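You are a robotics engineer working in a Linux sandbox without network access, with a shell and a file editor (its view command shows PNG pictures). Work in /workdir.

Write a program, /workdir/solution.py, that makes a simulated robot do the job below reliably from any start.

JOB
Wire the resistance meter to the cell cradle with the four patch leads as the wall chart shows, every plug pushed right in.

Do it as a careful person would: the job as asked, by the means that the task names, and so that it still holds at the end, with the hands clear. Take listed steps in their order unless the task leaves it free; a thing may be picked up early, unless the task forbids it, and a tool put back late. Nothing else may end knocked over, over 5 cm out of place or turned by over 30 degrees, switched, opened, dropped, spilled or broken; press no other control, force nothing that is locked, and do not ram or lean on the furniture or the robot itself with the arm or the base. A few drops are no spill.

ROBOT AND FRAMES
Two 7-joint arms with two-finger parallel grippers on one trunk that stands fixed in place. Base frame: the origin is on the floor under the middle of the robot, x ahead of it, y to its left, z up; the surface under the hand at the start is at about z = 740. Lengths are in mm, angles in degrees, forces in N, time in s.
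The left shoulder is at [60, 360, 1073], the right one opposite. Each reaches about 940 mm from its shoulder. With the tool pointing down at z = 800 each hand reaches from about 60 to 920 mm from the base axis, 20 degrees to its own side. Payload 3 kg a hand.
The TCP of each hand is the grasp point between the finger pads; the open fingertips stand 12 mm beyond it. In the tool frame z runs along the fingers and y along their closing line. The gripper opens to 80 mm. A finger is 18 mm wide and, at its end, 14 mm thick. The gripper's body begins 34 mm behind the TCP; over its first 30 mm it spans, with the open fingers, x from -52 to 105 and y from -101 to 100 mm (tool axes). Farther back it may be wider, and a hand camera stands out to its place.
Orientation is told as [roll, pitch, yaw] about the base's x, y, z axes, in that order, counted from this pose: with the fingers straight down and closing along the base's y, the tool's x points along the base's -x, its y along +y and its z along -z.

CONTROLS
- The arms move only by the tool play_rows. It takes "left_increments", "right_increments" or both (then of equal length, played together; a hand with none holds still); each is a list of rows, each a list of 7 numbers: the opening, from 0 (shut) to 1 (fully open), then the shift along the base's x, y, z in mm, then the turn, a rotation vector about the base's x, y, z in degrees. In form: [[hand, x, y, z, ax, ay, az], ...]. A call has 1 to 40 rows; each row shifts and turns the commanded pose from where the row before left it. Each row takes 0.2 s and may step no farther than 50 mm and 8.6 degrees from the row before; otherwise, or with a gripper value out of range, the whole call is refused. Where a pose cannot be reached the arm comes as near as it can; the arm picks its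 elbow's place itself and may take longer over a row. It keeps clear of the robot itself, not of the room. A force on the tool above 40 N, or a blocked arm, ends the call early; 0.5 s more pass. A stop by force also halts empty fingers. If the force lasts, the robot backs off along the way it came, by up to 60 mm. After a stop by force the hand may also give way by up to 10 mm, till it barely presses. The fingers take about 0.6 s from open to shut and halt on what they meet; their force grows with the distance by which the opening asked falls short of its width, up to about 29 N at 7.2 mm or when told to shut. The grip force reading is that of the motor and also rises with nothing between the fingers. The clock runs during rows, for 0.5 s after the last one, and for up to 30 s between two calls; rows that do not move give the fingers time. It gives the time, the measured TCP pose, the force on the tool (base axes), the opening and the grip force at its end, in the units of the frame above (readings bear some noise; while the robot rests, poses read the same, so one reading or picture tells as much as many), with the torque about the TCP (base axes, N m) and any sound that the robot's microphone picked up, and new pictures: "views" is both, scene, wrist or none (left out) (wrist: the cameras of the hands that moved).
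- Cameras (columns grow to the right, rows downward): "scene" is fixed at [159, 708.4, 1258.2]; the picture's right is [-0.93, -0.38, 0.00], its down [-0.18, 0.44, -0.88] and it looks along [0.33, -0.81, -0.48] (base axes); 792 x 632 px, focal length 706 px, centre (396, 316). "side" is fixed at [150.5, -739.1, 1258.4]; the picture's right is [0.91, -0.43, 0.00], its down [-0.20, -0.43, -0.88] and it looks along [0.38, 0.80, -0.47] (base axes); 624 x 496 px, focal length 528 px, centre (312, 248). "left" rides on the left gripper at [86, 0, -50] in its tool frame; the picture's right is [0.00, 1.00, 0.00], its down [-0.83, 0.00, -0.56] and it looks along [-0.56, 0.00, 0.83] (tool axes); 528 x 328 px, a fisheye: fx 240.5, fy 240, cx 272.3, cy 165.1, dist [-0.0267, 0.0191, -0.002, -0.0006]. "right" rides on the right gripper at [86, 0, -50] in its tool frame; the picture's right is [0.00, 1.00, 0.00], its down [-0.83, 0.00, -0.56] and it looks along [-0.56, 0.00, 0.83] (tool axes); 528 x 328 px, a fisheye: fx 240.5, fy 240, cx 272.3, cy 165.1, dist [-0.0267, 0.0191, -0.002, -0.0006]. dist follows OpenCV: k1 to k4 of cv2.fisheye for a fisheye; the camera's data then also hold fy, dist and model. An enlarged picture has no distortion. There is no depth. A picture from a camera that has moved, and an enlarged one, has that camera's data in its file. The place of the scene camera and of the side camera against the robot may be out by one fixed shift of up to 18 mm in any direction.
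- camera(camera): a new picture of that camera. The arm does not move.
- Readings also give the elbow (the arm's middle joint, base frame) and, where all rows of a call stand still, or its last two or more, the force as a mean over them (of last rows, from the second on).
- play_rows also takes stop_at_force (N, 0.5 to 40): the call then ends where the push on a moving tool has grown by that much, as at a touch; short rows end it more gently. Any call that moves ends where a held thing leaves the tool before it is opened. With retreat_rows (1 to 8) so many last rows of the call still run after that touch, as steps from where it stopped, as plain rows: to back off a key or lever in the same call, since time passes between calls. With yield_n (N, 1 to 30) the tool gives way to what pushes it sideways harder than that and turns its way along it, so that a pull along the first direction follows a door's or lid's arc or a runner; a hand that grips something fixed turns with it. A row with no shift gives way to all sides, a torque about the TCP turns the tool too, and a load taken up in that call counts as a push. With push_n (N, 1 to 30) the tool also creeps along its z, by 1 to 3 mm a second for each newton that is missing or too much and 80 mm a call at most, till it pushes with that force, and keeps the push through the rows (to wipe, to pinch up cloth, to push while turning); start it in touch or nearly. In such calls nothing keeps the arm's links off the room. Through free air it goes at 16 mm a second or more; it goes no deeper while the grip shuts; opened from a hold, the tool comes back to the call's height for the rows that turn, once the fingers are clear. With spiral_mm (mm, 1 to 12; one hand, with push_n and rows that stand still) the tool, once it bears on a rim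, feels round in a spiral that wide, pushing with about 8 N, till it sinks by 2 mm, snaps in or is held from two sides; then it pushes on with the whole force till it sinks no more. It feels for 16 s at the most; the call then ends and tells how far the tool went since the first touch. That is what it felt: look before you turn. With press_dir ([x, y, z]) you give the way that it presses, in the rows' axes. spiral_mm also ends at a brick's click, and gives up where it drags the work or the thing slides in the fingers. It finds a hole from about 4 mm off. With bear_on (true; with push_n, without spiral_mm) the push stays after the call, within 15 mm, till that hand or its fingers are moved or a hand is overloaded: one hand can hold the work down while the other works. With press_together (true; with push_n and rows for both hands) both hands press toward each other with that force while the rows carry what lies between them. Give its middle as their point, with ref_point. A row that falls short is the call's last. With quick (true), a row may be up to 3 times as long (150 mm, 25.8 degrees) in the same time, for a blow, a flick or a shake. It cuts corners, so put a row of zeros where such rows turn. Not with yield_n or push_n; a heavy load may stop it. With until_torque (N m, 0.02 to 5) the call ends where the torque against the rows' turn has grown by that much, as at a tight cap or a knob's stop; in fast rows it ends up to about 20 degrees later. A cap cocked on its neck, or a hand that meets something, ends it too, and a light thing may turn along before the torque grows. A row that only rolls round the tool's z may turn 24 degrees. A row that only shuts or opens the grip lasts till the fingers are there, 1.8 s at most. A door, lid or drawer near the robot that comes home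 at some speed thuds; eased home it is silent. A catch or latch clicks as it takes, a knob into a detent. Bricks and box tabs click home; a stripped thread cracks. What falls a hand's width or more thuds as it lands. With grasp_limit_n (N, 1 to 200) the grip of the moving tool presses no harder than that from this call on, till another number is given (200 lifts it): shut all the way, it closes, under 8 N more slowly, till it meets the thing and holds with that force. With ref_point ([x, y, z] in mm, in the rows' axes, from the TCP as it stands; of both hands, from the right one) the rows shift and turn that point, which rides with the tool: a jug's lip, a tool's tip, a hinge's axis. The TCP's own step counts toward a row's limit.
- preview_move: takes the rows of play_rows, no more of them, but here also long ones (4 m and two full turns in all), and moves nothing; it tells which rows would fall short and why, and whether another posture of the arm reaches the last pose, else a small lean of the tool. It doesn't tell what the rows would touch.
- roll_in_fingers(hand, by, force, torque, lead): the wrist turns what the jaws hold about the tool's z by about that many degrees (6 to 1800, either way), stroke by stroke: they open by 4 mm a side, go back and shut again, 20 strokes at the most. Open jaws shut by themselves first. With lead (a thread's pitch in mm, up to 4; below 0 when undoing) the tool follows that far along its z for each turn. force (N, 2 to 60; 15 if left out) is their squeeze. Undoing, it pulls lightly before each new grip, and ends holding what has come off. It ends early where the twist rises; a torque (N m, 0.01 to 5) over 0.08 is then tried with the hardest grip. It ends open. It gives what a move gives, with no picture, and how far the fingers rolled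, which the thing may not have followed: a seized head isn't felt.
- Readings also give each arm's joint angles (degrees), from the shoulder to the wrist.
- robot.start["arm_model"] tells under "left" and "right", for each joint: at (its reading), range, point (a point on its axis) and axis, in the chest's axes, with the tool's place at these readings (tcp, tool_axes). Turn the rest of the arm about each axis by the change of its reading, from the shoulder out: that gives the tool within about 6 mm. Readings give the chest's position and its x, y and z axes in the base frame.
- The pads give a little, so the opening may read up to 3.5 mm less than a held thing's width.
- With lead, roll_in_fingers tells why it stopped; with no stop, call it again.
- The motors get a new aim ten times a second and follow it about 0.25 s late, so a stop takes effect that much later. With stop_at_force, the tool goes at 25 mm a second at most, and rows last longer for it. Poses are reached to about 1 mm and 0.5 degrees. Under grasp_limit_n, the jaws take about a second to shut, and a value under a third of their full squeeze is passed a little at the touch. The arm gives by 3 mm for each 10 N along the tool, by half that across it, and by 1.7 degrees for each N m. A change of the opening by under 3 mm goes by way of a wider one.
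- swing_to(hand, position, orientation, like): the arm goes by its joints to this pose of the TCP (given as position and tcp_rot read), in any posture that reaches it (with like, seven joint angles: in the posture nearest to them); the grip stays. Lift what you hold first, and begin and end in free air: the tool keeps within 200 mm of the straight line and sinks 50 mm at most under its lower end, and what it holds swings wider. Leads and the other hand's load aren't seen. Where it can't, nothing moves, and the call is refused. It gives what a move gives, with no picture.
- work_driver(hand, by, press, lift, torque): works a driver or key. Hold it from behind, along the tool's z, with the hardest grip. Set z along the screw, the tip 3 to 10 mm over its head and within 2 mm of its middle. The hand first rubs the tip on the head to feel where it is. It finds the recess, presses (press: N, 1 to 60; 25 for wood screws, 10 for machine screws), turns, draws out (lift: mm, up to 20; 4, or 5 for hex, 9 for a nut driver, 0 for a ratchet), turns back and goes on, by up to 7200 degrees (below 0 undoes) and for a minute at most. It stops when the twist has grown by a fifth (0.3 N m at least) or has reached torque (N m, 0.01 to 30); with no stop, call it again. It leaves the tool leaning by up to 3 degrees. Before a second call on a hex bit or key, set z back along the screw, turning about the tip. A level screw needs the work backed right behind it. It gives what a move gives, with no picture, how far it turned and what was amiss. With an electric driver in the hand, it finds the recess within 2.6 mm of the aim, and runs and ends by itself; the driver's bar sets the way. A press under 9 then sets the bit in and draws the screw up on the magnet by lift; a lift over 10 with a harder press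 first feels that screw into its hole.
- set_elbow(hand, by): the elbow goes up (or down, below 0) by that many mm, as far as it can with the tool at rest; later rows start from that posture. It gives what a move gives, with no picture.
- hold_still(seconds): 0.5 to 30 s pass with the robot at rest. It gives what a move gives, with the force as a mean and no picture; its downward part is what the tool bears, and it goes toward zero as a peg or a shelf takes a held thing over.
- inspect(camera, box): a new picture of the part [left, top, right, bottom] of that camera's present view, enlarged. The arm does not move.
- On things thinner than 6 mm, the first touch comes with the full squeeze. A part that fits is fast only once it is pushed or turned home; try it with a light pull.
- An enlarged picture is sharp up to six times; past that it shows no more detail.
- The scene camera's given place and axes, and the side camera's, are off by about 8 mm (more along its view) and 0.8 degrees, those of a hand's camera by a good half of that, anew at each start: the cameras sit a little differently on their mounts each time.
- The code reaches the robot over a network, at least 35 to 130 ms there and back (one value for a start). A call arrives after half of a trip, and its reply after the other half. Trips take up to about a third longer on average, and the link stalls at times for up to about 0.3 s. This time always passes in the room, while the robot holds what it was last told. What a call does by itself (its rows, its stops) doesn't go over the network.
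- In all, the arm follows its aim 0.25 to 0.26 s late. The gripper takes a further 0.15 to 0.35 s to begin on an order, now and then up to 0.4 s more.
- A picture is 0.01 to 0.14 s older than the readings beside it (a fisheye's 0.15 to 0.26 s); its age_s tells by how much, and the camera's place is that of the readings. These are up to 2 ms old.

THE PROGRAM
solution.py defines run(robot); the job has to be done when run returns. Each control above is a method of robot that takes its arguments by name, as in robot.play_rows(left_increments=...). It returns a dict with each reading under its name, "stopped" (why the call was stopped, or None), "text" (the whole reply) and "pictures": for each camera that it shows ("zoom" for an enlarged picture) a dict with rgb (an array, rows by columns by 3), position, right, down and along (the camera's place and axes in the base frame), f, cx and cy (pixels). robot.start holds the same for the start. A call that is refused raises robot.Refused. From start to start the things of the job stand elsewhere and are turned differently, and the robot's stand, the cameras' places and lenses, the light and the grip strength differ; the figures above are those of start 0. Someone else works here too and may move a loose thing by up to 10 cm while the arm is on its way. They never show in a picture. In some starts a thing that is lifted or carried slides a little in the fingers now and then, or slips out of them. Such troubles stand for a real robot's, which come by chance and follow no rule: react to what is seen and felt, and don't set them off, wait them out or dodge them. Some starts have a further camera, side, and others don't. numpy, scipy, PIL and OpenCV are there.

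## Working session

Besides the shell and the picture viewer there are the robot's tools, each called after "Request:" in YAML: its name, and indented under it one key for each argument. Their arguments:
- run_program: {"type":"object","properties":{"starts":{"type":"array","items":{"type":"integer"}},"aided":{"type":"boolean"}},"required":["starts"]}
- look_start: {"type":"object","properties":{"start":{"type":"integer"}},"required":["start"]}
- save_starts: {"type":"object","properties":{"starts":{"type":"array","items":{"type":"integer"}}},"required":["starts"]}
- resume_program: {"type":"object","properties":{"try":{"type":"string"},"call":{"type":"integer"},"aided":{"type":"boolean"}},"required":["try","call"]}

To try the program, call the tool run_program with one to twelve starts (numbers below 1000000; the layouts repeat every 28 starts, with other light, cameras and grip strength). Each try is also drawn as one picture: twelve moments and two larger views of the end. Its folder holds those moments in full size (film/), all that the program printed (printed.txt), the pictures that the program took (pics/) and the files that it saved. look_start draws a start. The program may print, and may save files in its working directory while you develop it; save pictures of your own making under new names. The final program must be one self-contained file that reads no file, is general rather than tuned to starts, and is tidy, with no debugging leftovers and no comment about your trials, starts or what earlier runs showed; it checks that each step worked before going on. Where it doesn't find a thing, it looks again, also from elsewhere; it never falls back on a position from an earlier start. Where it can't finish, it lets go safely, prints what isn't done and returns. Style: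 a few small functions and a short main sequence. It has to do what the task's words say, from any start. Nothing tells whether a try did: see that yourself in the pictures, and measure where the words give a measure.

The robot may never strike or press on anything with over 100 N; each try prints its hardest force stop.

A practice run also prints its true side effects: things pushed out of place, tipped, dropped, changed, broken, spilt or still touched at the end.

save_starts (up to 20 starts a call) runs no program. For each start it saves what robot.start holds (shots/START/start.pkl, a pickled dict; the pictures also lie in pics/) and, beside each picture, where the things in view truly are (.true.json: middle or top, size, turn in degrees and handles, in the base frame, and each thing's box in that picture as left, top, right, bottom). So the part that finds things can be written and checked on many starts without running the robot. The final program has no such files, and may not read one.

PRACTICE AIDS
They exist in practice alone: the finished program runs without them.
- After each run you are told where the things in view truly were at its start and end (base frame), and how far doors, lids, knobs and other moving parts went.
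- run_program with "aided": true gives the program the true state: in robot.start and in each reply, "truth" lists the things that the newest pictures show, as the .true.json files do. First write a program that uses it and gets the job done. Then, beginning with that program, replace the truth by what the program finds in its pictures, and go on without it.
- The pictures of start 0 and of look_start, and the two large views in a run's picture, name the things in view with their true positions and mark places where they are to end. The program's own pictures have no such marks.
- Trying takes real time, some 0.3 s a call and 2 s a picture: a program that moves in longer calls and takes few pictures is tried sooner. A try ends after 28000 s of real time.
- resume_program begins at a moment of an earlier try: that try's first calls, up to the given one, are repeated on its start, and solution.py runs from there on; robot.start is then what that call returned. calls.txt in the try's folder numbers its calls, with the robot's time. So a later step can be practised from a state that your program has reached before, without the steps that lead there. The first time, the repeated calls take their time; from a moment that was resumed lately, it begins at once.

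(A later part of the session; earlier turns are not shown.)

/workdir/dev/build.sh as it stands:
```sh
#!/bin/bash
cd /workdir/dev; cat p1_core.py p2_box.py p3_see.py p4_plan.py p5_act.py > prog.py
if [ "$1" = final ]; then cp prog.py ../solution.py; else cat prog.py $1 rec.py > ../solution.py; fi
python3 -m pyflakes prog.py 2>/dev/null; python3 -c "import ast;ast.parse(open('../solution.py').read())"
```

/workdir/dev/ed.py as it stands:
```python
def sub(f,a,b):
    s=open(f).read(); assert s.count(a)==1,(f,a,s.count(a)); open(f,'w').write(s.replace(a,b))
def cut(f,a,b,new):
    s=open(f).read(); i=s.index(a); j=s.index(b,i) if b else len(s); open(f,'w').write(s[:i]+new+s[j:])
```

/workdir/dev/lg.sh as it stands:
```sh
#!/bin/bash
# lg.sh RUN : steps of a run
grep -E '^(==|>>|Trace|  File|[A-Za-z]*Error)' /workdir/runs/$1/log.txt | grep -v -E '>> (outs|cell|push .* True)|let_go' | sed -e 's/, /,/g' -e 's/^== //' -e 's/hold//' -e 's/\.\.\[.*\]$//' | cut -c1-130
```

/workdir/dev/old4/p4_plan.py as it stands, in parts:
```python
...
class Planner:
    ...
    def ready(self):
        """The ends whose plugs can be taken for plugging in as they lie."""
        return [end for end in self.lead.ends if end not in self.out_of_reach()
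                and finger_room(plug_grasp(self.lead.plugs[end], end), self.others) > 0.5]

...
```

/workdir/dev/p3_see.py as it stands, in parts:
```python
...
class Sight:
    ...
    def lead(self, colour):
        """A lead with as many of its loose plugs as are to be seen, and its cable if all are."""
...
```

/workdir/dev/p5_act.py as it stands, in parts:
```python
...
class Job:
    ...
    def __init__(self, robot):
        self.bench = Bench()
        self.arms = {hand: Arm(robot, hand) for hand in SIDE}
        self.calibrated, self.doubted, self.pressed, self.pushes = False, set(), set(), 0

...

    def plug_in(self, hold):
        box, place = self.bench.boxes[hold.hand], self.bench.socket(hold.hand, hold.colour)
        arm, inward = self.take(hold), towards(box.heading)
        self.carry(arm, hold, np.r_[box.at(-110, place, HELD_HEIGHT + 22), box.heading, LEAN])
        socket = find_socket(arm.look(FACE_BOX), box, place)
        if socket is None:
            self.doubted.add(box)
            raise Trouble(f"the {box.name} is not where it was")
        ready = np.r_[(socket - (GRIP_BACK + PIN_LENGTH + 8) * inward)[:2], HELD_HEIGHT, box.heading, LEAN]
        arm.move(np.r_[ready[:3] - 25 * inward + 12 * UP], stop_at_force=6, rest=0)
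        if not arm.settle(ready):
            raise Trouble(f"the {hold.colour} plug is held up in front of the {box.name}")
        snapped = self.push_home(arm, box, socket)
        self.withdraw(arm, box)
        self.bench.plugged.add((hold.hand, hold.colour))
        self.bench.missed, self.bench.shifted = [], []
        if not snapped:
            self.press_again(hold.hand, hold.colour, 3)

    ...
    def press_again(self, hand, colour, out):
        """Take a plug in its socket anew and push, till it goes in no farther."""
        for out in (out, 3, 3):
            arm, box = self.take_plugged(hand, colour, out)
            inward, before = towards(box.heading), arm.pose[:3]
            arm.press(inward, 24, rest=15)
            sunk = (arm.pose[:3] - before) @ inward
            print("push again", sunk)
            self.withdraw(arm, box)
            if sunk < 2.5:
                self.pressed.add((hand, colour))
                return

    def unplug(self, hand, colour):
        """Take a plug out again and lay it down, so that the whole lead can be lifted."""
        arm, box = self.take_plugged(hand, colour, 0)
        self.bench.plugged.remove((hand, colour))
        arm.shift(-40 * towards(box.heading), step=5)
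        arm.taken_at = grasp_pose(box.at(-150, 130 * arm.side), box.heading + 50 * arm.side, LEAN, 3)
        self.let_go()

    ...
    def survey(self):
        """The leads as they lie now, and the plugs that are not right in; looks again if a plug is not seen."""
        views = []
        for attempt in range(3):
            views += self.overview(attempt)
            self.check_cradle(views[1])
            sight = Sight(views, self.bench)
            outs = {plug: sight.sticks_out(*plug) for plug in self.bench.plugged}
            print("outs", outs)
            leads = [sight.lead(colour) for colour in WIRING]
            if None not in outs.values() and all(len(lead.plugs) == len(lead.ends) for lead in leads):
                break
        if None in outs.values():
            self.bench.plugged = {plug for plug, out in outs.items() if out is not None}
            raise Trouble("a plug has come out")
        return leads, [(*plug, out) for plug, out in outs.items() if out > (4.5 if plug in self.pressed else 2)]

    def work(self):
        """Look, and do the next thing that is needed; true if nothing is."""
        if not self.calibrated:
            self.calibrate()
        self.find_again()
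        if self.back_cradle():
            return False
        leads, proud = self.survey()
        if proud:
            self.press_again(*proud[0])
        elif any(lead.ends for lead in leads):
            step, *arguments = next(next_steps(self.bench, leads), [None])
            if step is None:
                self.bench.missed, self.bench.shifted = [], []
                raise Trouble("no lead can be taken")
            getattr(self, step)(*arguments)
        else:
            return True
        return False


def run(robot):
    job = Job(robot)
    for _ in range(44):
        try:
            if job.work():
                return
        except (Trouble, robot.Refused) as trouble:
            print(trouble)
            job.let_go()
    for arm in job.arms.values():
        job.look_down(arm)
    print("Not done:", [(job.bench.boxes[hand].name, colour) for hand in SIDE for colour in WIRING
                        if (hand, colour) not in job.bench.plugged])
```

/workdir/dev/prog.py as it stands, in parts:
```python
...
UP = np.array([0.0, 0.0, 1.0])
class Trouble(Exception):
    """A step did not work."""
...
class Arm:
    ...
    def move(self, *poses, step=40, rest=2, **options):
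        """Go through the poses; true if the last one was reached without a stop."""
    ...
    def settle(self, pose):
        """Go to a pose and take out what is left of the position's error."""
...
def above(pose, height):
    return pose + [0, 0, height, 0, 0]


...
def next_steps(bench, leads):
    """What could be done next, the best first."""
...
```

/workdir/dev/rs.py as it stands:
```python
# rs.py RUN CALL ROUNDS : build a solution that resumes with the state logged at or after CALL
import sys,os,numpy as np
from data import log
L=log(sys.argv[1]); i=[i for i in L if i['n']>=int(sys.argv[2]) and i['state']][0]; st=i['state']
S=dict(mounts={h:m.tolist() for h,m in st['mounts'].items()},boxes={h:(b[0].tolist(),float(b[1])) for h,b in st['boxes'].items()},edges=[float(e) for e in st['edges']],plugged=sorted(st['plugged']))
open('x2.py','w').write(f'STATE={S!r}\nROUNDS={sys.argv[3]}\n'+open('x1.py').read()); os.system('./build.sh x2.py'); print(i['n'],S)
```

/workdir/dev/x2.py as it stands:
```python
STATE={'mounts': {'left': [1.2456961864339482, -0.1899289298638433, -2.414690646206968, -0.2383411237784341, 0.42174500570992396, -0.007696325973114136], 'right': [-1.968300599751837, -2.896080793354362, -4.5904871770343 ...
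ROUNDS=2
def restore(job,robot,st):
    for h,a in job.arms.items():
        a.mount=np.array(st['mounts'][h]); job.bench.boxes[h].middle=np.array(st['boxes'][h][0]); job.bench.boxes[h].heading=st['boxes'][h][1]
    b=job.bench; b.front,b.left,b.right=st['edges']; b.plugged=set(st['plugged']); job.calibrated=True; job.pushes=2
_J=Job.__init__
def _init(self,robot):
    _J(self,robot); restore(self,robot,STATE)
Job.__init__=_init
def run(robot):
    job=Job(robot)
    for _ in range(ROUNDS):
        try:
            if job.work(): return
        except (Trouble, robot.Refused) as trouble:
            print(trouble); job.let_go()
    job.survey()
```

View /tmp/m1.png

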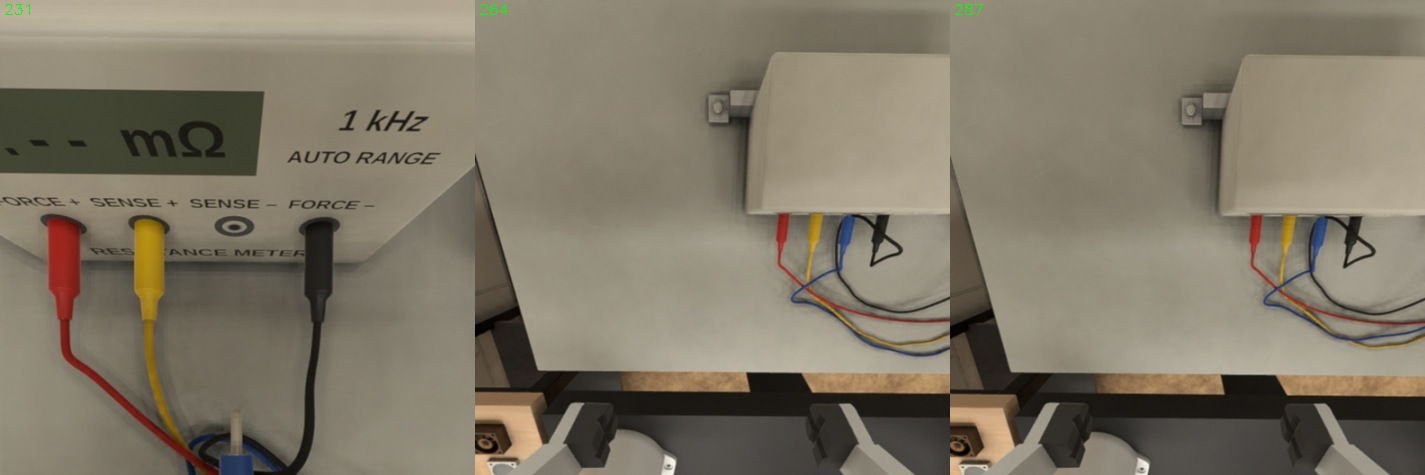

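```bash
cd /workdir/dev; python3 - <<'EOF'
from ed import *
sub('p5_act.py',"HELD_HEIGHT + 22)","HELD_HEIGHT + 35)")
sub('p5_act.py',"""        arm.move(np.r_[ready[:3] - 25 * inward + 12 * UP], stop_at_force=6, rest=0)
        if not arm.settle(ready):
""","""        if not (arm.move(above(ready, 35), stop_at_force=6, rest=0) and arm.settle(ready)):
""")
sub('p5_act.py','''    def plug_in(self, hold):
''','''    def plug_in(self, hold):
        """Take a plug and bring it down close in front of its socket, so that it sweeps no cable along."""
''')
sub('p5_act.py',"self.calibrated, self.doubted, self.pressed, self.pushes = False, set(), set(), 0","""self.calibrated, self.pushes = False, 0
        self.doubted, self.reseated = set(), []  # boxes that may have moved, and plugs as often as they were seen to""")
sub('p5_act.py',"self.pressed.add((hand, colour))","self.reseated.append((hand, colour))")
sub('p5_act.py',"if sunk < 2.5:","if sunk < 1.5:")
sub('p5_act.py',"        return leads, [(*plug, out) for plug, out in outs.items() if out > (4.5 if plug in self.pressed else 2)]\n","""        return leads, outs

    def reseat(self, outs):
        \"\"\"Press home a plug that stands out; if it still does, take it out once, as a cable may be in its way.\"\"\"
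        for plug, out in outs.items():
            if out > 3.5 and self.reseated.count(plug) == 1:
                self.reseated.append(plug)
                self.unplug(*plug)
                return True
            if out > (4.5 if plug in self.reseated else 2):
                self.press_again(*plug, out)
                return True
        return False
""")
cut('p5_act.py',"        leads, proud = self.survey()","def run(",'''        leads, outs = self.survey()
        if self.reseat(outs):
            return False
        if not any(lead.ends for lead in leads):
            return True
        step, *arguments = next(next_steps(self.bench, leads), [None])
        if step is None:
            self.bench.missed, self.bench.shifted = [], []
            raise Trouble("no lead can be taken")
        getattr(self, step)(*arguments)
        return False


''')
sub('p5_act.py','''"""The leads as they lie now, and the plugs that are not right in; looks again if a plug is not seen."""''','''"""The leads as they lie now, and how far the set plugs stand out; looks again if a plug is not seen."""''')
EOF
python3 rs.py 027_start38 262 6; sed -i "s/job.pushes=2/job.pushes=2; job.reseated=[('left','blue')]/" x2.py; ./build.sh x2.py; sed -n '262,264p' ../runs/027_start38/calls.txt
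```

```text
264 {'mounts': {'left': [-0.15158426954182772, -5.8211221211816175, -0.3787927939360656, -0.39515093916792765, 0.4810419573374975, -0.4945780378068041], 'right': [-1.2102647153597572, -1.7416126402144463, 1.508289689551009, -0.3284477607086404, 0.32301675787444584, 0.431180977709018]}, 'boxes': {'left': ([485.7906230515136, 69.3975066598967, 785.0], 0.30653404790468375), 'right': ([483.81340477629584, -185.8338097514942, 785.0], -0.20804043345714557)}, 'edges': [251.0, 479.0, -414.6148282954782], 'plugged': [('left', 'black'), ('left', 'blue'), ('left', 'red'), ('left', 'yellow'), ('right', 'black'), ('right', 'red'), ('right', 'yellow')]}
262 694.2 s swing_to
263 697.7 s play_rows
264 697.8 s inspect
```

Request:
resume_program:
  try: "027_start38"
  call: 263
  aided: true

```text
start 38: the program ran to its end; ended at 958 s after 108 calls; force stops 0; side effects: none; picture: runs/028_start38/film.png
truly, at the start (base frame, mm): red patch lead middle [397.0, 25.0, 742.0]; red banana plug middle [385.0, 284.0, 746.0], turned 2.0 degrees; red banana plug middle [404.0, -234.0, 746.0], turned 2.0 degrees; yellow patch lead middle [304.0, 13.0, 742.0]; yellow banana plug middle [291.0, 271.0, 746.0], turned 2.0 degrees; yellow banana plug middle [312.0, -246.0, 746.0], turned 2.0 degrees; blue patch lead middle [444.0, -30.0, 742.0]; blue banana plug middle [449.0, 229.0, 746.0], turned -1.0 degrees; blue banana plug middle [436.0, -289.0, 746.0], turned -1.0 degrees; black patch lead middle [355.0, 31.0, 742.0]; black banana plug middle [336.0, 289.0, 746.0], turned 4.0 degrees; black banana plug middle [371.0, -228.0, 746.0], turned 4.0 degrees; cell cradle middle [534.0, -186.0, 795.0], turned -90.0 degrees; resistance meter middle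 [535.0, 70.0, 797.0], turned -90.0 degrees; blue relay middle [513.0, -443.0, 773.0], turned -90.0 degrees; blue relay middle [463.0, -443.0, 773.0], turned -90.0 degrees
truly, at the end (base frame, mm): red patch lead middle [377.0, -63.0, 761.0]; red banana plug middle [474.0, 124.0, 785.0], turned -90.0 degrees; red banana plug middle [474.0, -239.0, 785.0], turned -91.0 degrees; yellow patch lead middle [359.0, -64.0, 756.0]; yellow banana plug middle [474.0, 88.0, 785.0], turned -88.0 degrees; yellow banana plug middle [474.0, -204.0, 785.0], turned 91.0 degrees; blue patch lead middle [371.0, -51.0, 756.0]; blue banana plug middle [454.0, 55.0, 769.0], turned -113.0 degrees; blue banana plug middle [474.0, -168.0, 785.0], turned 90.0 degrees; black patch lead middle [412.0, -27.0, 762.0]; black banana plug middle [474.0, 16.0, 785.0], turned -89.0 degrees; black banana plug middle [474.0, -132.0, 785.0], turned -91.0 degrees; cell cradle middle [535.0, -186.0, 795.0], turned -90.0 degrees; resistance meter middle [535.0, 70.0, 797.0], turned -90.0 degrees; red blade fuse middle [420.0, -443.0, 765.0], turned -90.0 degrees; orange blade fuse middle [383.0, -443.0, 765.0], turned -90.0 degrees
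```

```bash
cd /workdir/dev; ls; ./lg.sh 028_start38 | uniq -c | tail -60; wc -l p*.py
```

```text
base.py
base2.py
build.sh
c1.py
c2.py
c3.py
c4.py
c5.py
c6.py
cal.py
data.py
dist.py
dp.py
e1.py
e2.py
e3.py
e4.py
e5.py
e6.py
e7.py
e8.py
ed.py
ed2.py
ev.py
ini.py
kin.py
lay.py
lg.sh
mont.py
old1
old2
old3
old4
old5
ov.py
ov2.py
p1_core.py
p2_box.py
p3_see.py
p4_plan.py
p5_act.py
pics.py
prog.py
q4.py
rec.py
rs.py
sv.py
sv2.py
t1.py
t2.py
t3.py
t4.py
t5.py
t6.py
t7.py
t8.py
t9.py
truth.py
u1.py
x1.py
x2.py
x3.py
      1 #2 plug_in (blue,right,[336,-254,756,-70,34],s=0,o20)
      1 #26 unplug left blue
      1 #41 press_again left black 3.5
      1 >> push again 0.19785713657315737
      1 #55 plug_in (blue,left,[332,194,756,49,34],s=0,o20)
      1 >> push meter False 10.8
      1 #75 press_again left blue 3
      1 >> the fingers missed the blue plug in the meter
      1 #86 press_again left blue 5.5
      1 >> the fingers missed the blue plug in the meter
      1 #97 press_again left blue 17.5
      1 >> the fingers missed the blue plug in the meter
   184 p1_core.py
   126 p2_box.py
   263 p3_see.py
   302 p4_plan.py
   385 p5_act.py
     9 pics.py
  1260 prog.py
  2529 total
```

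```bash
cd /workdir/dev; cat p5_act.py
```

```text
# ------------------------------------------------------------------ acting

WIDE_BOX, FACE_BOX, HOVER_BOX = (112, 10, 432, 230), (132, 0, 412, 170), (182, 100, 362, 280)
SURVEY_POSES = ((405, 200, 1000, 0, 14), (420, 290, 1030, 20, 16), (430, 150, 1060, 0, 14))
SURVEY_JOINTS = (32, -33, -10, 163, -21, 38, -136)
FACE_POSES = ((-135, 0, 845, 0, 34), (-105, -90, 830, 35, 45), (-110, 50, 830, -25, 25), (-110, 0, 802, 0, 34))
HELD_HEIGHT = SOCKET_HEIGHT + 10  # of the TCP, when the plug in the fingers is level with the sockets


class Job:
    """The two arms at the bench."""

    def __init__(self, robot):
        self.bench = Bench()
        self.arms = {hand: Arm(robot, hand) for hand in SIDE}
        self.calibrated, self.pushes = False, 0
        self.doubted, self.reseated = set(), []  # boxes that may have moved, and plugs as often as they were seen to

    def travel(self, arm, goal, step=40, **options):
        """Go to a pose over whatever is in the way, and come down on it with care."""
        way, goal = route(arm.aim, goal, self.bench), off_shoulder(goal)
        reached = arm.move(*way, step=step, **options)
        if reached and way[-1][2] > goal[2] + 1:
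            reached = arm.move(goal, stop_at_force=8)
        if not reached:
            raise Trouble(f"the {arm.name} hand did not get to {np.round(goal[:3])}")

    def work_with(self, hand):
        """Move the other arm well off to its own side, and give this one."""
        other = self.arms[OTHER[hand]]
        goal = np.array([400, 610 * other.side, 950, 60 * other.side, 20], float)
        if np.linalg.norm(other.aim - goal) > 10:
            other.move(*route(other.aim, goal, self.bench), rest=0)
        return self.arms[hand]

    def look_down(self, arm, attempt=0):
        """A hand's view of its half of the table."""
        goal = np.multiply(SURVEY_POSES[attempt % len(SURVEY_POSES)], [1, arm.side, 1, arm.side, 1])
        if self.calibrated:
            goal[0] += max(self.bench.boxes["left"].middle[0] - 485, 0)
        arm.opening = 80
        if np.linalg.norm(arm.aim - goal) > 10:
            known = all(box.middle is not None for box in self.bench.boxes.values())
            if arm.move(*(route(arm.aim, goal, self.bench) if known else [goal])):
                arm.untwist(SURVEY_JOINTS)

    def overview(self, attempt=0):
        for arm in sorted(self.arms.values(), key=lambda arm: arm.side * arm.aim[1]):
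            self.look_down(arm, attempt)
        return [arm.look(WIDE_BOX) for arm in self.arms.values()]

    def spot_cradle(self):
        """Place the cradle roughly; gives the views of the table."""
        for attempt in range(3):
            views = self.overview(attempt)
            if any(spot_cradle(view, self.bench.boxes["right"]) for view in views[::-1]):
                return views
        raise Trouble("the cell cradle is not to be seen")

    def spot_meter(self):
        """Place the meter roughly; it is looked for to the left of the cradle."""
        (meter, cradle), arm = self.bench.boxes.values(), self.arms["left"]
        for leftward in (250, 150, 350):
            arm.move([max(cradle.middle[0] - 130, 345), cradle.middle[1] + leftward, 900, 0, LEAN])
            if spot_meter(arm.look(FACE_BOX), meter):
                return
        raise Trouble("the meter is not to be seen")

    def sight_sockets(self, hand, wanted):
        """Look at a box's open sockets from several sides, till that many views have shown them."""
        arm, box, sightings = self.work_with(hand), self.bench.boxes[hand], []
        for inward, aside, height, turn, lean in 2 * FACE_POSES:
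            pose = np.r_[box.at(inward, arm.side * aside, height), box.heading + arm.side * turn, lean]
            arm.move(*route(arm.aim, pose, self.bench), rest=3)
            view = arm.look(FACE_BOX)
            pixels = find_sockets(view, box, self.bench.open_sockets(hand))
            sightings += [] if pixels is None else [(view, pixels)]
            if len(sightings) == wanted:
                return sightings
        raise Trouble(f"the sockets of the {box.name} are not to be made out")

    def calibrate(self):
        """Find both boxes, calibrating the hand cameras on their sockets, and the table's edges."""
        views = self.spot_cradle()
        self.spot_meter()
        for hand, box in self.bench.boxes.items():
            if fit_mount(self.arms[hand], box, self.sight_sockets(hand, 4)) > 1.5:
                raise Trouble(f"the {box.name} moved while it was looked at")
        self.bench.learn_edges(*(View(view.picture, arm.mount) for view, arm in zip(views, self.arms.values())))
        self.calibrated = True

    def find_again(self):
        """Find the boxes that may have moved."""
        for hand, box in self.bench.boxes.items():
            if box in self.doubted and hand == "right":
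                self.spot_cradle()
            if box in self.doubted and len(self.bench.open_sockets(hand)):
                self.sight_sockets(hand, 2)
            self.doubted.discard(box)

    def touch(self, arm, box, pose):
        """From a pose close in front of a box, set the fingertips against it; it may move from then on."""
        arm.opening = 3
        self.doubted.add(box)
        self.travel(arm, pose)
        if arm.shift(34 * towards(box.heading), step=2, stop_at_force=3):
            raise Trouble(f"the {box.name} is not where it was")

    def back_cradle(self):
        """Slide the cradle back to the rail that the meter stands against, so that it cannot give way."""
        meter, cradle = self.bench.boxes.values()
        inward = towards(meter.heading)
        left, right = np.maximum((meter.middle - cradle.at(0, [90, -90])) @ inward, 0)
        if max(left, right) < 5 or self.pushes == 3 or len(self.bench.open_sockets("right")) < 4:
            return False
        self.pushes += 1
        arm = self.work_with("right")
        aside = 70 * (left - right) / (left + right)
        self.touch(arm, cradle, np.r_[cradle.at(-40, aside, TABLE + 42), cradle.heading, LEAN])
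        for _ in range(12):
            before = arm.pose[:3]
            arm.press(inward, 20, rest=8)
            if (arm.pose[:3] - before) @ inward < 0.7:
                break
        arm.shift(-45 * inward, step=15)
        return True

    def take(self, hold):
        """Look closely at the place of a hold, go down on it and close the fingers; on thin things only lightly."""
        arm, pose = self.work_with(hold.hand), hold.pose
        self.bench.missed.append(pose)
        arm.opening = max(hold.opening, 60)
        self.travel(arm, above(pose, 55))
        if hold.plug is not None and pose[4] >= 0:
            near = [plug for plug in Sight([arm.look(HOVER_BOX)], self.bench).plugs(hold.colour)
                    if np.linalg.norm(plug[:2] - hold.plug[:2]) < 10 and abs(wrap(plug[2] - hold.plug[2])) < 15]
            if not near:
                raise Trouble(f"the {hold.colour} plug is not where it was")
            turn = wrap(near[0][2] - hold.plug[2])
            offset = Rotation.from_euler("z", turn, degrees=True).apply(pose[:3] - on_plug(hold.plug, 0))
            pose = np.r_[on_plug(near[0], 0) + offset, pose[3] + turn, pose[4]]
        arm.opening = hold.opening
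        if arm.settle(above(pose, 15)):
            arm.shift([0, 0, pose[2] - arm.pose[2]], step=1.5, stop_at_force=5)
        if arm.pose[2] > pose[2] + 3:
            raise Trouble(f"the fingers were stopped above the {hold.colour} lead")
        arm.grip(max(hold.width - 4, 2))
        if not arm.holds(hold.width):
            raise Trouble(f"the fingers closed to {arm.read('finger_gap')} mm on the {hold.colour} lead")
        if hold.width == THICK:
            arm.grip(0)
        self.bench.missed.pop()
        arm.taken_at = pose
        return arm

    def carry(self, arm, hold, goal):
        """Lift what the hand holds and take it slowly to a pose; ends if the lead catches."""
        self.bench.snagged.add(hold.colour)
        arm.move(off_shoulder(above(arm.aim, max(TABLE + 60 - arm.aim[2], 0))), stop_at_force=6, rest=0)
        self.travel(arm, goal, stop_at_force=6, rest=3)
        if not arm.holds(hold.width):
            arm.taken_at = None
            raise Trouble(f"the {hold.colour} lead slipped out of the fingers")
        self.bench.snagged.remove(hold.colour)

    def put_down(self, arm, pose):
        arm.move(above(pose, 15), stop_at_force=6, rest=0)
        arm.move(above(pose, 1), step=3, stop_at_force=4)
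        arm.grip(OPENING)
        arm.taken_at = None
        arm.shift([0, 0, 50], step=20, rest=0)

    def lay_down(self, arm, hold, way):
        """Lift a lead till its plug hangs clear and lay it out; let go only with that plug on the table.

        A whole lead is first drawn out from under the others, towards the hand's own side.
        """
        whole = hold.length > CABLE_LENGTH
        for _ in range(3):
            self.carry(arm, hold, np.r_[way[0][0], 330 * arm.side, way[0][2:]] if whole else way[0])
            arm.move(*map(off_shoulder, way[:-1]), above(way[-1], 30), step=15)
            if not whole:
                break
            watcher = self.arms[OTHER[arm.name]]
            self.look_down(watcher)
            plugs = Sight([watcher.look(WIDE_BOX)], self.bench).plugs(hold.colour)
            if any(np.linalg.norm(plug[:2] - arm.aim[:2]) > 100 for plug in plugs):
                break
            self.work_with(arm.name)
        self.put_down(arm, way[-1])

    def shift_plug(self, hold, way):
        arm = self.take(hold)
        self.bench.shifted.append(hold.kind())
        self.lay_down(arm, hold, way)

    def nudge(self, hand, way):
        """Sweep the fingertips along a way just above the table."""
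        arm = self.work_with(hand)
        arm.opening = 3
        self.travel(arm, above(way[0], 30))
        if arm.settle(above(way[0], 15)) and arm.move(way[0], step=1.5, stop_at_force=4):
            arm.move(way[-1], step=3, stop_at_force=4)
        arm.shift([0, 0, 50], step=10)
        self.bench.missed, self.bench.shifted = [], []

    def unhook(self, box, hold, way):
        """Tip a box back against its rail with one hand; the other draws the cable out from under its feet."""
        arm, helper, inward = self.take(hold), self.arms[OTHER[hold.hand]], towards(box.heading)
        self.bench.shifted.append(hold.kind())
        place = box.at(box.lever - 36, 49 * helper.side, TABLE + 109)
        self.touch(helper, box, np.r_[place, box.heading + 90 * helper.side, -8])
        freed = helper.shift(21 * inward + 15 * UP, step=2, stop_at_force=33)
        front = off_shoulder(np.r_[box.middle[0] - 200, above(arm.aim, 30)[1:]])
        freed = freed and arm.move(arm.aim + [-15, 0, 14, 0, 0], front, stop_at_force=6)
        self.probe()
        helper.move(place, step=2)
        self.work_with(arm.name)
        if not freed:
            raise Trouble(f"the {hold.colour} lead is caught under the {box.name}")
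        self.lay_down(arm, hold, way)

    def probe(self):
        self.arms["left"].robot.camera(camera="scene")

    def push_home(self, arm, box, socket):
        """Feel the held plug into its socket and push, harder if it sticks; true if it snapped home at once."""
        inward = towards(box.heading)
        arm.press(inward, 16, spiral_mm=7)
        print("push", box.name, "snap" in arm.reply["text"], round((socket - arm.pose[:3]) @ inward - GRIP_BACK, 1))
        if "snap" in arm.reply["text"]:
            return True
        if (socket - arm.pose[:3]) @ inward > GRIP_BACK + PIN_LENGTH - 5:
            arm.shift(-50 * inward, step=5)
            raise Trouble(f"a plug does not go into the {box.name}")
        arm.press(inward, 24, rest=15)
        return False

    def withdraw(self, arm, box):
        """Let go of a plug and rise with the hand upright, so that a lead lying across the fingers slides off."""
        inward = towards(box.heading)
        arm.shift(-2 * inward, rest=0)
        arm.grip(OPENING)
        arm.taken_at = None
        upright = off_shoulder(np.r_[arm.aim[:3] - 70 * inward + 80 * UP, box.heading, 0])
        arm.shift(-25 * inward + 40 * UP, stop_at_force=5, rest=0)
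        for _ in range(3):
            if arm.move(upright, above(upright, 110), stop_at_force=5, rest=0):
                break
            arm.opening = 80

    def plug_in(self, hold):
        """Take a plug and bring it down close in front of its socket, so that it sweeps no cable along."""
        box, place = self.bench.boxes[hold.hand], self.bench.socket(hold.hand, hold.colour)
        arm, inward = self.take(hold), towards(box.heading)
        self.carry(arm, hold, np.r_[box.at(-110, place, HELD_HEIGHT + 35), box.heading, LEAN])
        socket = find_socket(arm.look(FACE_BOX), box, place)
        if socket is None:
            self.doubted.add(box)
            raise Trouble(f"the {box.name} is not where it was")
        ready = np.r_[(socket - (GRIP_BACK + PIN_LENGTH + 8) * inward)[:2], HELD_HEIGHT, box.heading, LEAN]
        if not (arm.move(above(ready, 35), stop_at_force=6, rest=0) and arm.settle(ready)):
            raise Trouble(f"the {hold.colour} plug is held up in front of the {box.name}")
        snapped = self.push_home(arm, box, socket)
        self.withdraw(arm, box)
        self.bench.plugged.add((hold.hand, hold.colour))
        self.bench.missed, self.bench.shifted = [], []
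        if not snapped:
            self.press_again(hold.hand, hold.colour, 3)

    def take_plugged(self, hand, colour, out):
        """Take hold of a plug that sticks in its socket."""
        arm, box = self.work_with(hand), self.bench.boxes[hand]
        pose = np.r_[box.at(-GRIP_BACK - out, self.bench.socket(hand, colour), HELD_HEIGHT), box.heading, LEAN]
        arm.opening = OPENING
        self.travel(arm, above(pose, 40) - np.r_[25 * towards(box.heading), 0, 0])
        if arm.settle(pose):
            arm.grip(0)
        if not arm.holds(THICK):
            raise Trouble(f"the fingers missed the {colour} plug in the {box.name}")
        return arm, box

    def press_again(self, hand, colour, out):
        """Take a plug in its socket anew and push, till it goes in no farther."""
        for out in (out, 3, 3):
            arm, box = self.take_plugged(hand, colour, out)
            inward, before = towards(box.heading), arm.pose[:3]
            arm.press(inward, 24, rest=15)
            sunk = (arm.pose[:3] - before) @ inward
            print("push again", sunk)
            self.withdraw(arm, box)
            if sunk < 1.5:
                self.reseated.append((hand, colour))
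                return

    def unplug(self, hand, colour):
        """Take a plug out again and lay it down, so that the whole lead can be lifted."""
        arm, box = self.take_plugged(hand, colour, 0)
        self.bench.plugged.remove((hand, colour))
        arm.shift(-40 * towards(box.heading), step=5)
        arm.taken_at = grasp_pose(box.at(-150, 130 * arm.side), box.heading + 50 * arm.side, LEAN, 3)
        self.let_go()

    def let_go(self):
        """Lay back whatever a hand still holds, and lift the hands clear."""
        for arm in self.arms.values():
            if arm.taken_at is not None:
                arm.move(*route(arm.aim, above(arm.taken_at, 45), self.bench), stop_at_force=10)
                self.put_down(arm, arm.taken_at)
            elif arm.aim[2] < HELD_HEIGHT + 15:
                arm.grip(max(arm.opening, OPENING))
                arm.shift([0, 0, 50], step=20)

    def check_cradle(self, view):
        cradle = self.bench.boxes["right"]
        seen = copy(cradle)
        if spot_cradle(view, seen) and np.linalg.norm(seen.middle - cradle.middle) > 9:
            self.doubted.add(cradle)
            raise Trouble("the cradle has been moved")
        print("cell", round(np.linalg.norm(seen.middle - cradle.middle), 1))

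    def survey(self):
        """The leads as they lie now, and how far the set plugs stand out; looks again if a plug is not seen."""
        views = []
        for attempt in range(3):
            views += self.overview(attempt)
            self.check_cradle(views[1])
            sight = Sight(views, self.bench)
            outs = {plug: sight.sticks_out(*plug) for plug in self.bench.plugged}
            print("outs", outs)
            leads = [sight.lead(colour) for colour in WIRING]
            if None not in outs.values() and all(len(lead.plugs) == len(lead.ends) for lead in leads):
                break
        if None in outs.values():
            self.bench.plugged = {plug for plug, out in outs.items() if out is not None}
            raise Trouble("a plug has come out")
        return leads, outs

    def reseat(self, outs):
        """Press home a plug that stands out; if it still does, take it out once, as a cable may be in its way."""
        for plug, out in outs.items():
            if out > 3.5 and self.reseated.count(plug) == 1:
                self.reseated.append(plug)
                self.unplug(*plug)
                return True
            if out > (4.5 if plug in self.reseated else 2):
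                self.press_again(*plug, out)
                return True
        return False

    def work(self):
        """Look, and do the next thing that is needed; true if nothing is."""
        if not self.calibrated:
            self.calibrate()
        self.find_again()
        if self.back_cradle():
            return False
        leads, outs = self.survey()
        if self.reseat(outs):
            return False
        if not any(lead.ends for lead in leads):
            return True
        step, *arguments = next(next_steps(self.bench, leads), [None])
        if step is None:
            self.bench.missed, self.bench.shifted = [], []
            raise Trouble("no lead can be taken")
        getattr(self, step)(*arguments)
        return False


def run(robot):
    job = Job(robot)
    for _ in range(44):
        try:
            if job.work():
                return
        except (Trouble, robot.Refused) as trouble:
            print(trouble)
            job.let_go()
    for arm in job.arms.values():
        job.look_down(arm)
    print("Not done:", [(job.bench.boxes[hand].name, colour) for hand in SIDE for colour in WIRING
                        if (hand, colour) not in job.bench.plugged])
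```

```bash
cd /workdir/dev; cat p1_core.py p2_box.py
```

```text
"""Wire the resistance meter to the cell cradle with the four patch leads.

Lengths are in mm, angles in degrees, forces in N, all in the base frame.
A hand's pose is (x, y, z, heading, lean): the heading is the way its camera
side faces, and the lean tips the hand back from there.
"""
from contextlib import suppress
from copy import copy
from itertools import chain, islice

import cv2
import numpy as np
from scipy.optimize import least_squares
from scipy.sparse import coo_matrix
from scipy.sparse.csgraph import dijkstra
from scipy.spatial.transform import Rotation

# The wall chart: each lead's socket, counted from the left, on the meter (FORCE+,
# SENSE+, SENSE-, FORCE-; the left hand's box) and on the cradle (A to D; the right hand's).
WIRING = {
    "black": {"left": 3, "right": 0},
    "blue": {"left": 2, "right": 1},
    "yellow": {"left": 1, "right": 2},
    "red": {"left": 0, "right": 3},
}
SIDE = {"left": 1, "right": -1}
OTHER = {"left": "right", "right": "left"}
TABLE = 740.0
UP = np.array([0.0, 0.0, 1.0])


class Trouble(Exception):
    """A step did not work."""


# ---------------------------------------------------------------- geometry

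def towards(heading):
    return np.array([np.cos(np.radians(heading)), np.sin(np.radians(heading)), 0.0])


def heading_of(vector):
    return np.degrees(np.arctan2(vector[..., 1], vector[..., 0]))


def wrap(angle, middle=0.0):
    return (angle - middle + 180) % 360 - 180 + middle


def tool_axes(heading, lean, roll=0.0):
    turn = Rotation.from_euler("xyz", [roll, lean, heading - 180], degrees=True)
    return turn.as_matrix() @ np.diag([-1.0, 1.0, -1.0])


def nearer_hand(point):
    return "left" if point[1] > 0 else "right"


def lattice(*spans):
    """All combinations of the given coordinates, one point a row."""
    return np.stack(np.meshgrid(*spans, indexing="ij"), -1).reshape(-1, len(spans)).astype(float)


class View:
    """An enlarged picture, its camera's place corrected by a mount error."""

    def __init__(self, picture, mount, fingertips=()):
        self.picture, self.fingertips = picture, list(fingertips)
        self.rgb = np.asarray(picture["rgb"], np.float32)
        given = np.array([picture[k] for k in ("right", "down", "along")], float).T
        given = Rotation.from_matrix(given).as_matrix()
        self.origin = np.array(picture["position"], float) + given @ mount[:3]
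        self.axes = given @ Rotation.from_rotvec(mount[3:], degrees=True).as_matrix()
        self.focal = picture["f"]
        self.middle = np.array([picture["cx"], picture["cy"]], float)

    def pixel(self, points):
        local = (points - self.origin) @ self.axes
        return self.middle + self.focal * local[..., :2] / np.maximum(local[..., 2:], 1.0)

    def on_level(self, pixels, height):
        """Where the rays through these pixels meet a level plane."""
        flat = (np.asarray(pixels, float) - self.middle) / self.focal
        rays = np.concatenate([flat, np.ones_like(flat[..., :1])], -1) @ self.axes.T
        return self.origin + rays * (height - self.origin[2]) / rays[..., 2:]

    def sample(self, points, image=None):
        """The picture's values at a grid of points, zero outside it."""
        where = self.pixel(points).astype(np.float32)
        return cv2.remap(self.rgb if image is None else image, where, None, cv2.INTER_LINEAR)


class Arm:
    """One arm with its gripper and camera; keeps track of the commanded pose."""

    def __init__(self, robot, name):
        self.robot, self.name = robot, name
        self.side = SIDE[name]
        self.reply = robot.start
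        self.opening = 80.0
        self.mount = np.zeros(6)
        self.taken_at = None
        self.take_stock()

    def read(self, key):
        return np.array(self.reply[f"{self.name}_{key}"], float)

    @property
    def pose(self):
        _, lean, yaw = self.read("tcp_rot")
        return np.r_[self.read("position"), wrap(yaw + 180, 60 * self.side), lean]

    def take_stock(self):
        """Go on from the measured pose."""
        self.aim, self.roll = self.pose, self.read("tcp_rot")[0]

    def rows(self, poses, step):
        """The rows that lead through the poses, and the last pose in full."""
        rows, last, axes = [], self.aim, tool_axes(*self.aim[3:], self.roll)
        for pose in poses:
            pose = np.r_[pose, last[len(pose):]]
            change = pose - last
            count = int(np.ceil(max(np.linalg.norm(change[:3]) / step, np.hypot(*change[3:]) / 8, 1)))
            for between in np.linspace(last, pose, count + 1)[1:]:
                turn = Rotation.from_matrix(tool_axes(*between[3:]) @ axes.T).as_rotvec(degrees=True)
                rows.append([self.opening / 80, *change[:3] / count, *turn])
                axes = tool_axes(*between[3:])
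            last = pose
        return [[float(v) for v in row] for row in rows], last

    def move(self, *poses, step=40, rest=2, **options):
        """Go through the poses; true if the last one was reached without a stop."""
        rows, goal = self.rows(poses, step)
        rows += [[self.opening / 80, 0, 0, 0, 0, 0, 0]] * rest
        for first in range(0, len(rows), 40):
            part = {f"{self.name}_increments": rows[first:first + 40]}
            self.reply = self.robot.play_rows(**part, **options)
            if self.reply["stopped"]:
                break
        off = np.linalg.norm(self.pose[:3] - goal[:3])
        askew = np.abs(wrap(self.pose[3:] - goal[3:])).max()
        self.aim, self.roll = goal, 0.0
        if self.reply["stopped"] or off > 4 or askew > 3:
            self.take_stock()
        return not self.reply["stopped"] and off < 12 and askew < 5

    def shift(self, change, **options):
        return self.move(self.aim[:len(change)] + change, **options)

    def settle(self, pose):
        """Go to a pose and take out what is left of the position's error."""
        reached = self.move(pose, stop_at_force=8)
        for _ in range(2):
            miss = pose[:3] - self.pose[:3]
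            if reached and np.linalg.norm(miss) > 1.2:
                reached = self.shift(miss, stop_at_force=8)
        return reached

    def untwist(self, joints):
        """Bring the arm back near these joint angles if it has strayed from them; the hand stays."""
        if np.abs(self.read("joint angles") - joints).max() > 35:
            with suppress(self.robot.Refused):
                self.reply = self.robot.swing_to(hand=self.name, position=self.read("position").tolist(),
                                                 orientation=self.read("tcp_rot").tolist(), like=list(joints))
                self.take_stock()

    def press(self, direction, force, **options):
        """Creep along a direction till the tool pushes with this force."""
        self.move(self.aim, push_n=force, press_dir=direction.tolist(), **options)
        self.take_stock()

    def grip(self, opening):
        self.opening = opening
        self.move(self.aim, rest=0)

    def holds(self, width):
        """Whether the fingers are closed on something of this width."""
        return width - 2.5 < self.read("finger_gap") < width + 1

    def look(self, box):
        reply = self.robot.inspect(camera=self.name, box=list(box))
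        tip = lattice([-11, 11], self.opening / 2 + np.array([-2, 18]), [-12, 14])
        fingertips = [self.pose[:3] + tip * [1, side, 1] @ tool_axes(*self.pose[3:]).T for side in (1, -1)]
        return View(reply["pictures"]["zoom"], self.mount, fingertips)


# ------------------------------------------------------ meter and cradle

SOCKET_HEIGHT = TABLE + 45
SOCKET_PLACES = np.array([54.0, 18.0, -18.0, -54.0])
BOX_DEPTH, BOX_HALF_WIDTH = 100.0, 90.0


class Box:
    """The meter or the cradle: the middle of its socket row, and its heading."""

    def __init__(self, name, height, lever, washer_tint):
        self.name, self.top = name, TABLE + height
        self.lever = lever  # how far behind the face a finger meets the box's highest part
        self.washer_tint = np.float32(washer_tint)
        self.middle, self.heading = None, 0.0

    def at(self, inward, leftward, height=None):
        """Points given in the box's own axes, from the middle of its face."""
        inward, leftward, z = np.broadcast_arrays(inward, leftward, height or self.middle[2])
        flat = inward[..., None] * towards(self.heading) + leftward[..., None] * towards(self.heading + 90)
        return flat + self.middle * [1, 1, 0] + z[..., None] * UP

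    def outline(self, margin=0.0, height=TABLE):
        back, half = BOX_DEPTH + margin, BOX_HALF_WIDTH + margin
        return self.at([-margin, -margin, back, back], [half, -half, -half, half], height)


def whitened(view):
    """The picture in units of the table's colour."""
    high, low = view.rgb.max(-1), view.rgb.min(-1)
    plain = low > 0.68 * high
    plain &= high > 0.7 * np.percentile(high[plain], 95)
    return view.rgb / np.median(view.rgb[plain], axis=0)


def largest_patch(mask):
    """The pixels (column, row) of a mask's largest connected part."""
    count, labels, stats, _ = cv2.connectedComponentsWithStats(mask.astype(np.uint8))
    if count < 2:
        return np.zeros((0, 2))
    return np.argwhere(labels == 1 + stats[1:, cv2.CC_STAT_AREA].argmax())[:, ::-1]


def spot_cradle(view, cradle):
    """Place the cradle roughly, by the teal cell on its top."""
    red, green, blue = whitened(view).transpose(2, 0, 1)
    patch = largest_patch((green > 1.6 * red) & (green > 0.85 * blue) & (green > 0.35) & (blue > 1.4 * red))
    if len(patch) < 300 or patch.min() == 0:
        return False
    points = view.on_level(patch, TABLE + 100)[:, :2]
    centre, size, angle = cv2.minAreaRect(points.astype(np.float32))
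    cradle.heading = (angle + (90 if size[0] > size[1] else 0) + 90) % 180 - 90
    cradle.middle = np.r_[centre, SOCKET_HEIGHT] - BOX_DEPTH / 2 * towards(cradle.heading)
    return 60 < max(size) < 85


def spot_meter(view, meter):
    """Place the meter roughly, by the green display on its face."""
    red, green, blue = cv2.blur(whitened(view), (5, 5)).transpose(2, 0, 1)
    patch = largest_patch((green > 1.03 * red) & (green > 1.1 * blue) & (green > 0.1) & (green < 0.7))
    if len(patch) < 800:
        return False
    meter.middle = view.on_level(patch.mean(0), TABLE + 90) * [1, 1, 0] + [0, -25, SOCKET_HEIGHT]
    return True


def washer_scores(view, box, inward, leftward, reach):
    """How much each place near a point of the face looks like a socket's washer; and the places."""
    down, right = np.mgrid[-reach[1] - 10:reach[1] + 10.1:0.25, -reach[0] - 10:reach[0] + 10.1:0.25]
    points = box.at(inward, leftward - right) - down[..., None] * UP
    face = cv2.GaussianBlur(view.sample(points) @ box.washer_tint, (0, 0), 1.5)
    radius = np.hypot(*np.mgrid[-10:10.1:0.25, -10:10.1:0.25])
    washer = np.interp(radius, [4.4, 5.5, 7.8, 8.9], [0, 1, 1, 0]).astype(np.float32)
    counted = ((radius > 4.3) & (radius < 10)).astype(np.float32)
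    scores = cv2.matchTemplate(face, washer, cv2.TM_CCOEFF_NORMED, mask=counted)
    return np.where(np.abs(scores) < 1, scores, 0), points[40:-40, 40:-40]


def peak(view, scores, points):
    """The best score and its pixel."""
    weights = np.maximum(scores - 0.9 * scores.max(), 1e-9)
    return np.r_[scores.max(), view.pixel(np.tensordot(weights, points, 2) / weights.sum())]


def find_socket(view, box, leftward):
    """The place of the socket near this point of the face, or None."""
    score, *pixel = peak(view, *washer_scores(view, box, 0, leftward, (7, 7)))
    return view.on_level(pixel, SOCKET_HEIGHT) if score > 0.5 else None


def socket_row(view, box, places, inward):
    """The scores and pixels of the best row of sockets on a face that stands that much farther back."""
    scores, points = washer_scores(view, box, inward, 0, (90, 35))
    spread = cv2.dilate(scores, np.ones((25, 33), np.uint8)) + 0.1 * scores
    total = sum(np.roll(spread, int(4 * place), axis=1) for place in places)[12:-12, 232:-232]
    row, column = np.unravel_index(total.argmax(), total.shape)
    windows = [np.s_[row:row + 25, column + 216 - int(4 * place):column + 249 - int(4 * place)] for place in places]
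    return np.array([peak(view, scores[window], points[window]) for window in windows])


def find_sockets(view, box, places):
    """Move the box to where the picture shows these open sockets; their pixels, or None."""
    rows = [socket_row(view, box, places, inward) for inward in range(-15, 16, 3)]
    best = max(rows, key=lambda row: row[:, 0].sum())
    if best[:, 0].min() < 0.6:
        return None
    sockets = view.on_level(best[:, 1:], SOCKET_HEIGHT)
    if len(places) > 2:
        box.heading = heading_of(sockets[0] - sockets[-1]) - 90
    box.middle = box.middle + (sockets - box.at(0, places)).mean(0)
    return best[:, 1:]


def fit_mount(arm, box, sightings):
    """Find the camera's mount error and the box's place from several sightings."""
    def misses(values):
        box.middle, box.heading = np.r_[values[6:8], SOCKET_HEIGHT], values[8]
        sockets = box.at(0, SOCKET_PLACES)
        seen = [View(view.picture, values[:6]).pixel(sockets) - pixels for view, pixels in sightings]
        return np.r_[np.ravel(seen), values[:3] / 20, values[3:6] / 2]

    fit = least_squares(misses, np.r_[arm.mount, box.middle[:2], box.heading], loss="soft_l1")
    arm.mount = fit.x[:6]
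    return np.sqrt(np.mean(misses(fit.x) ** 2))
```

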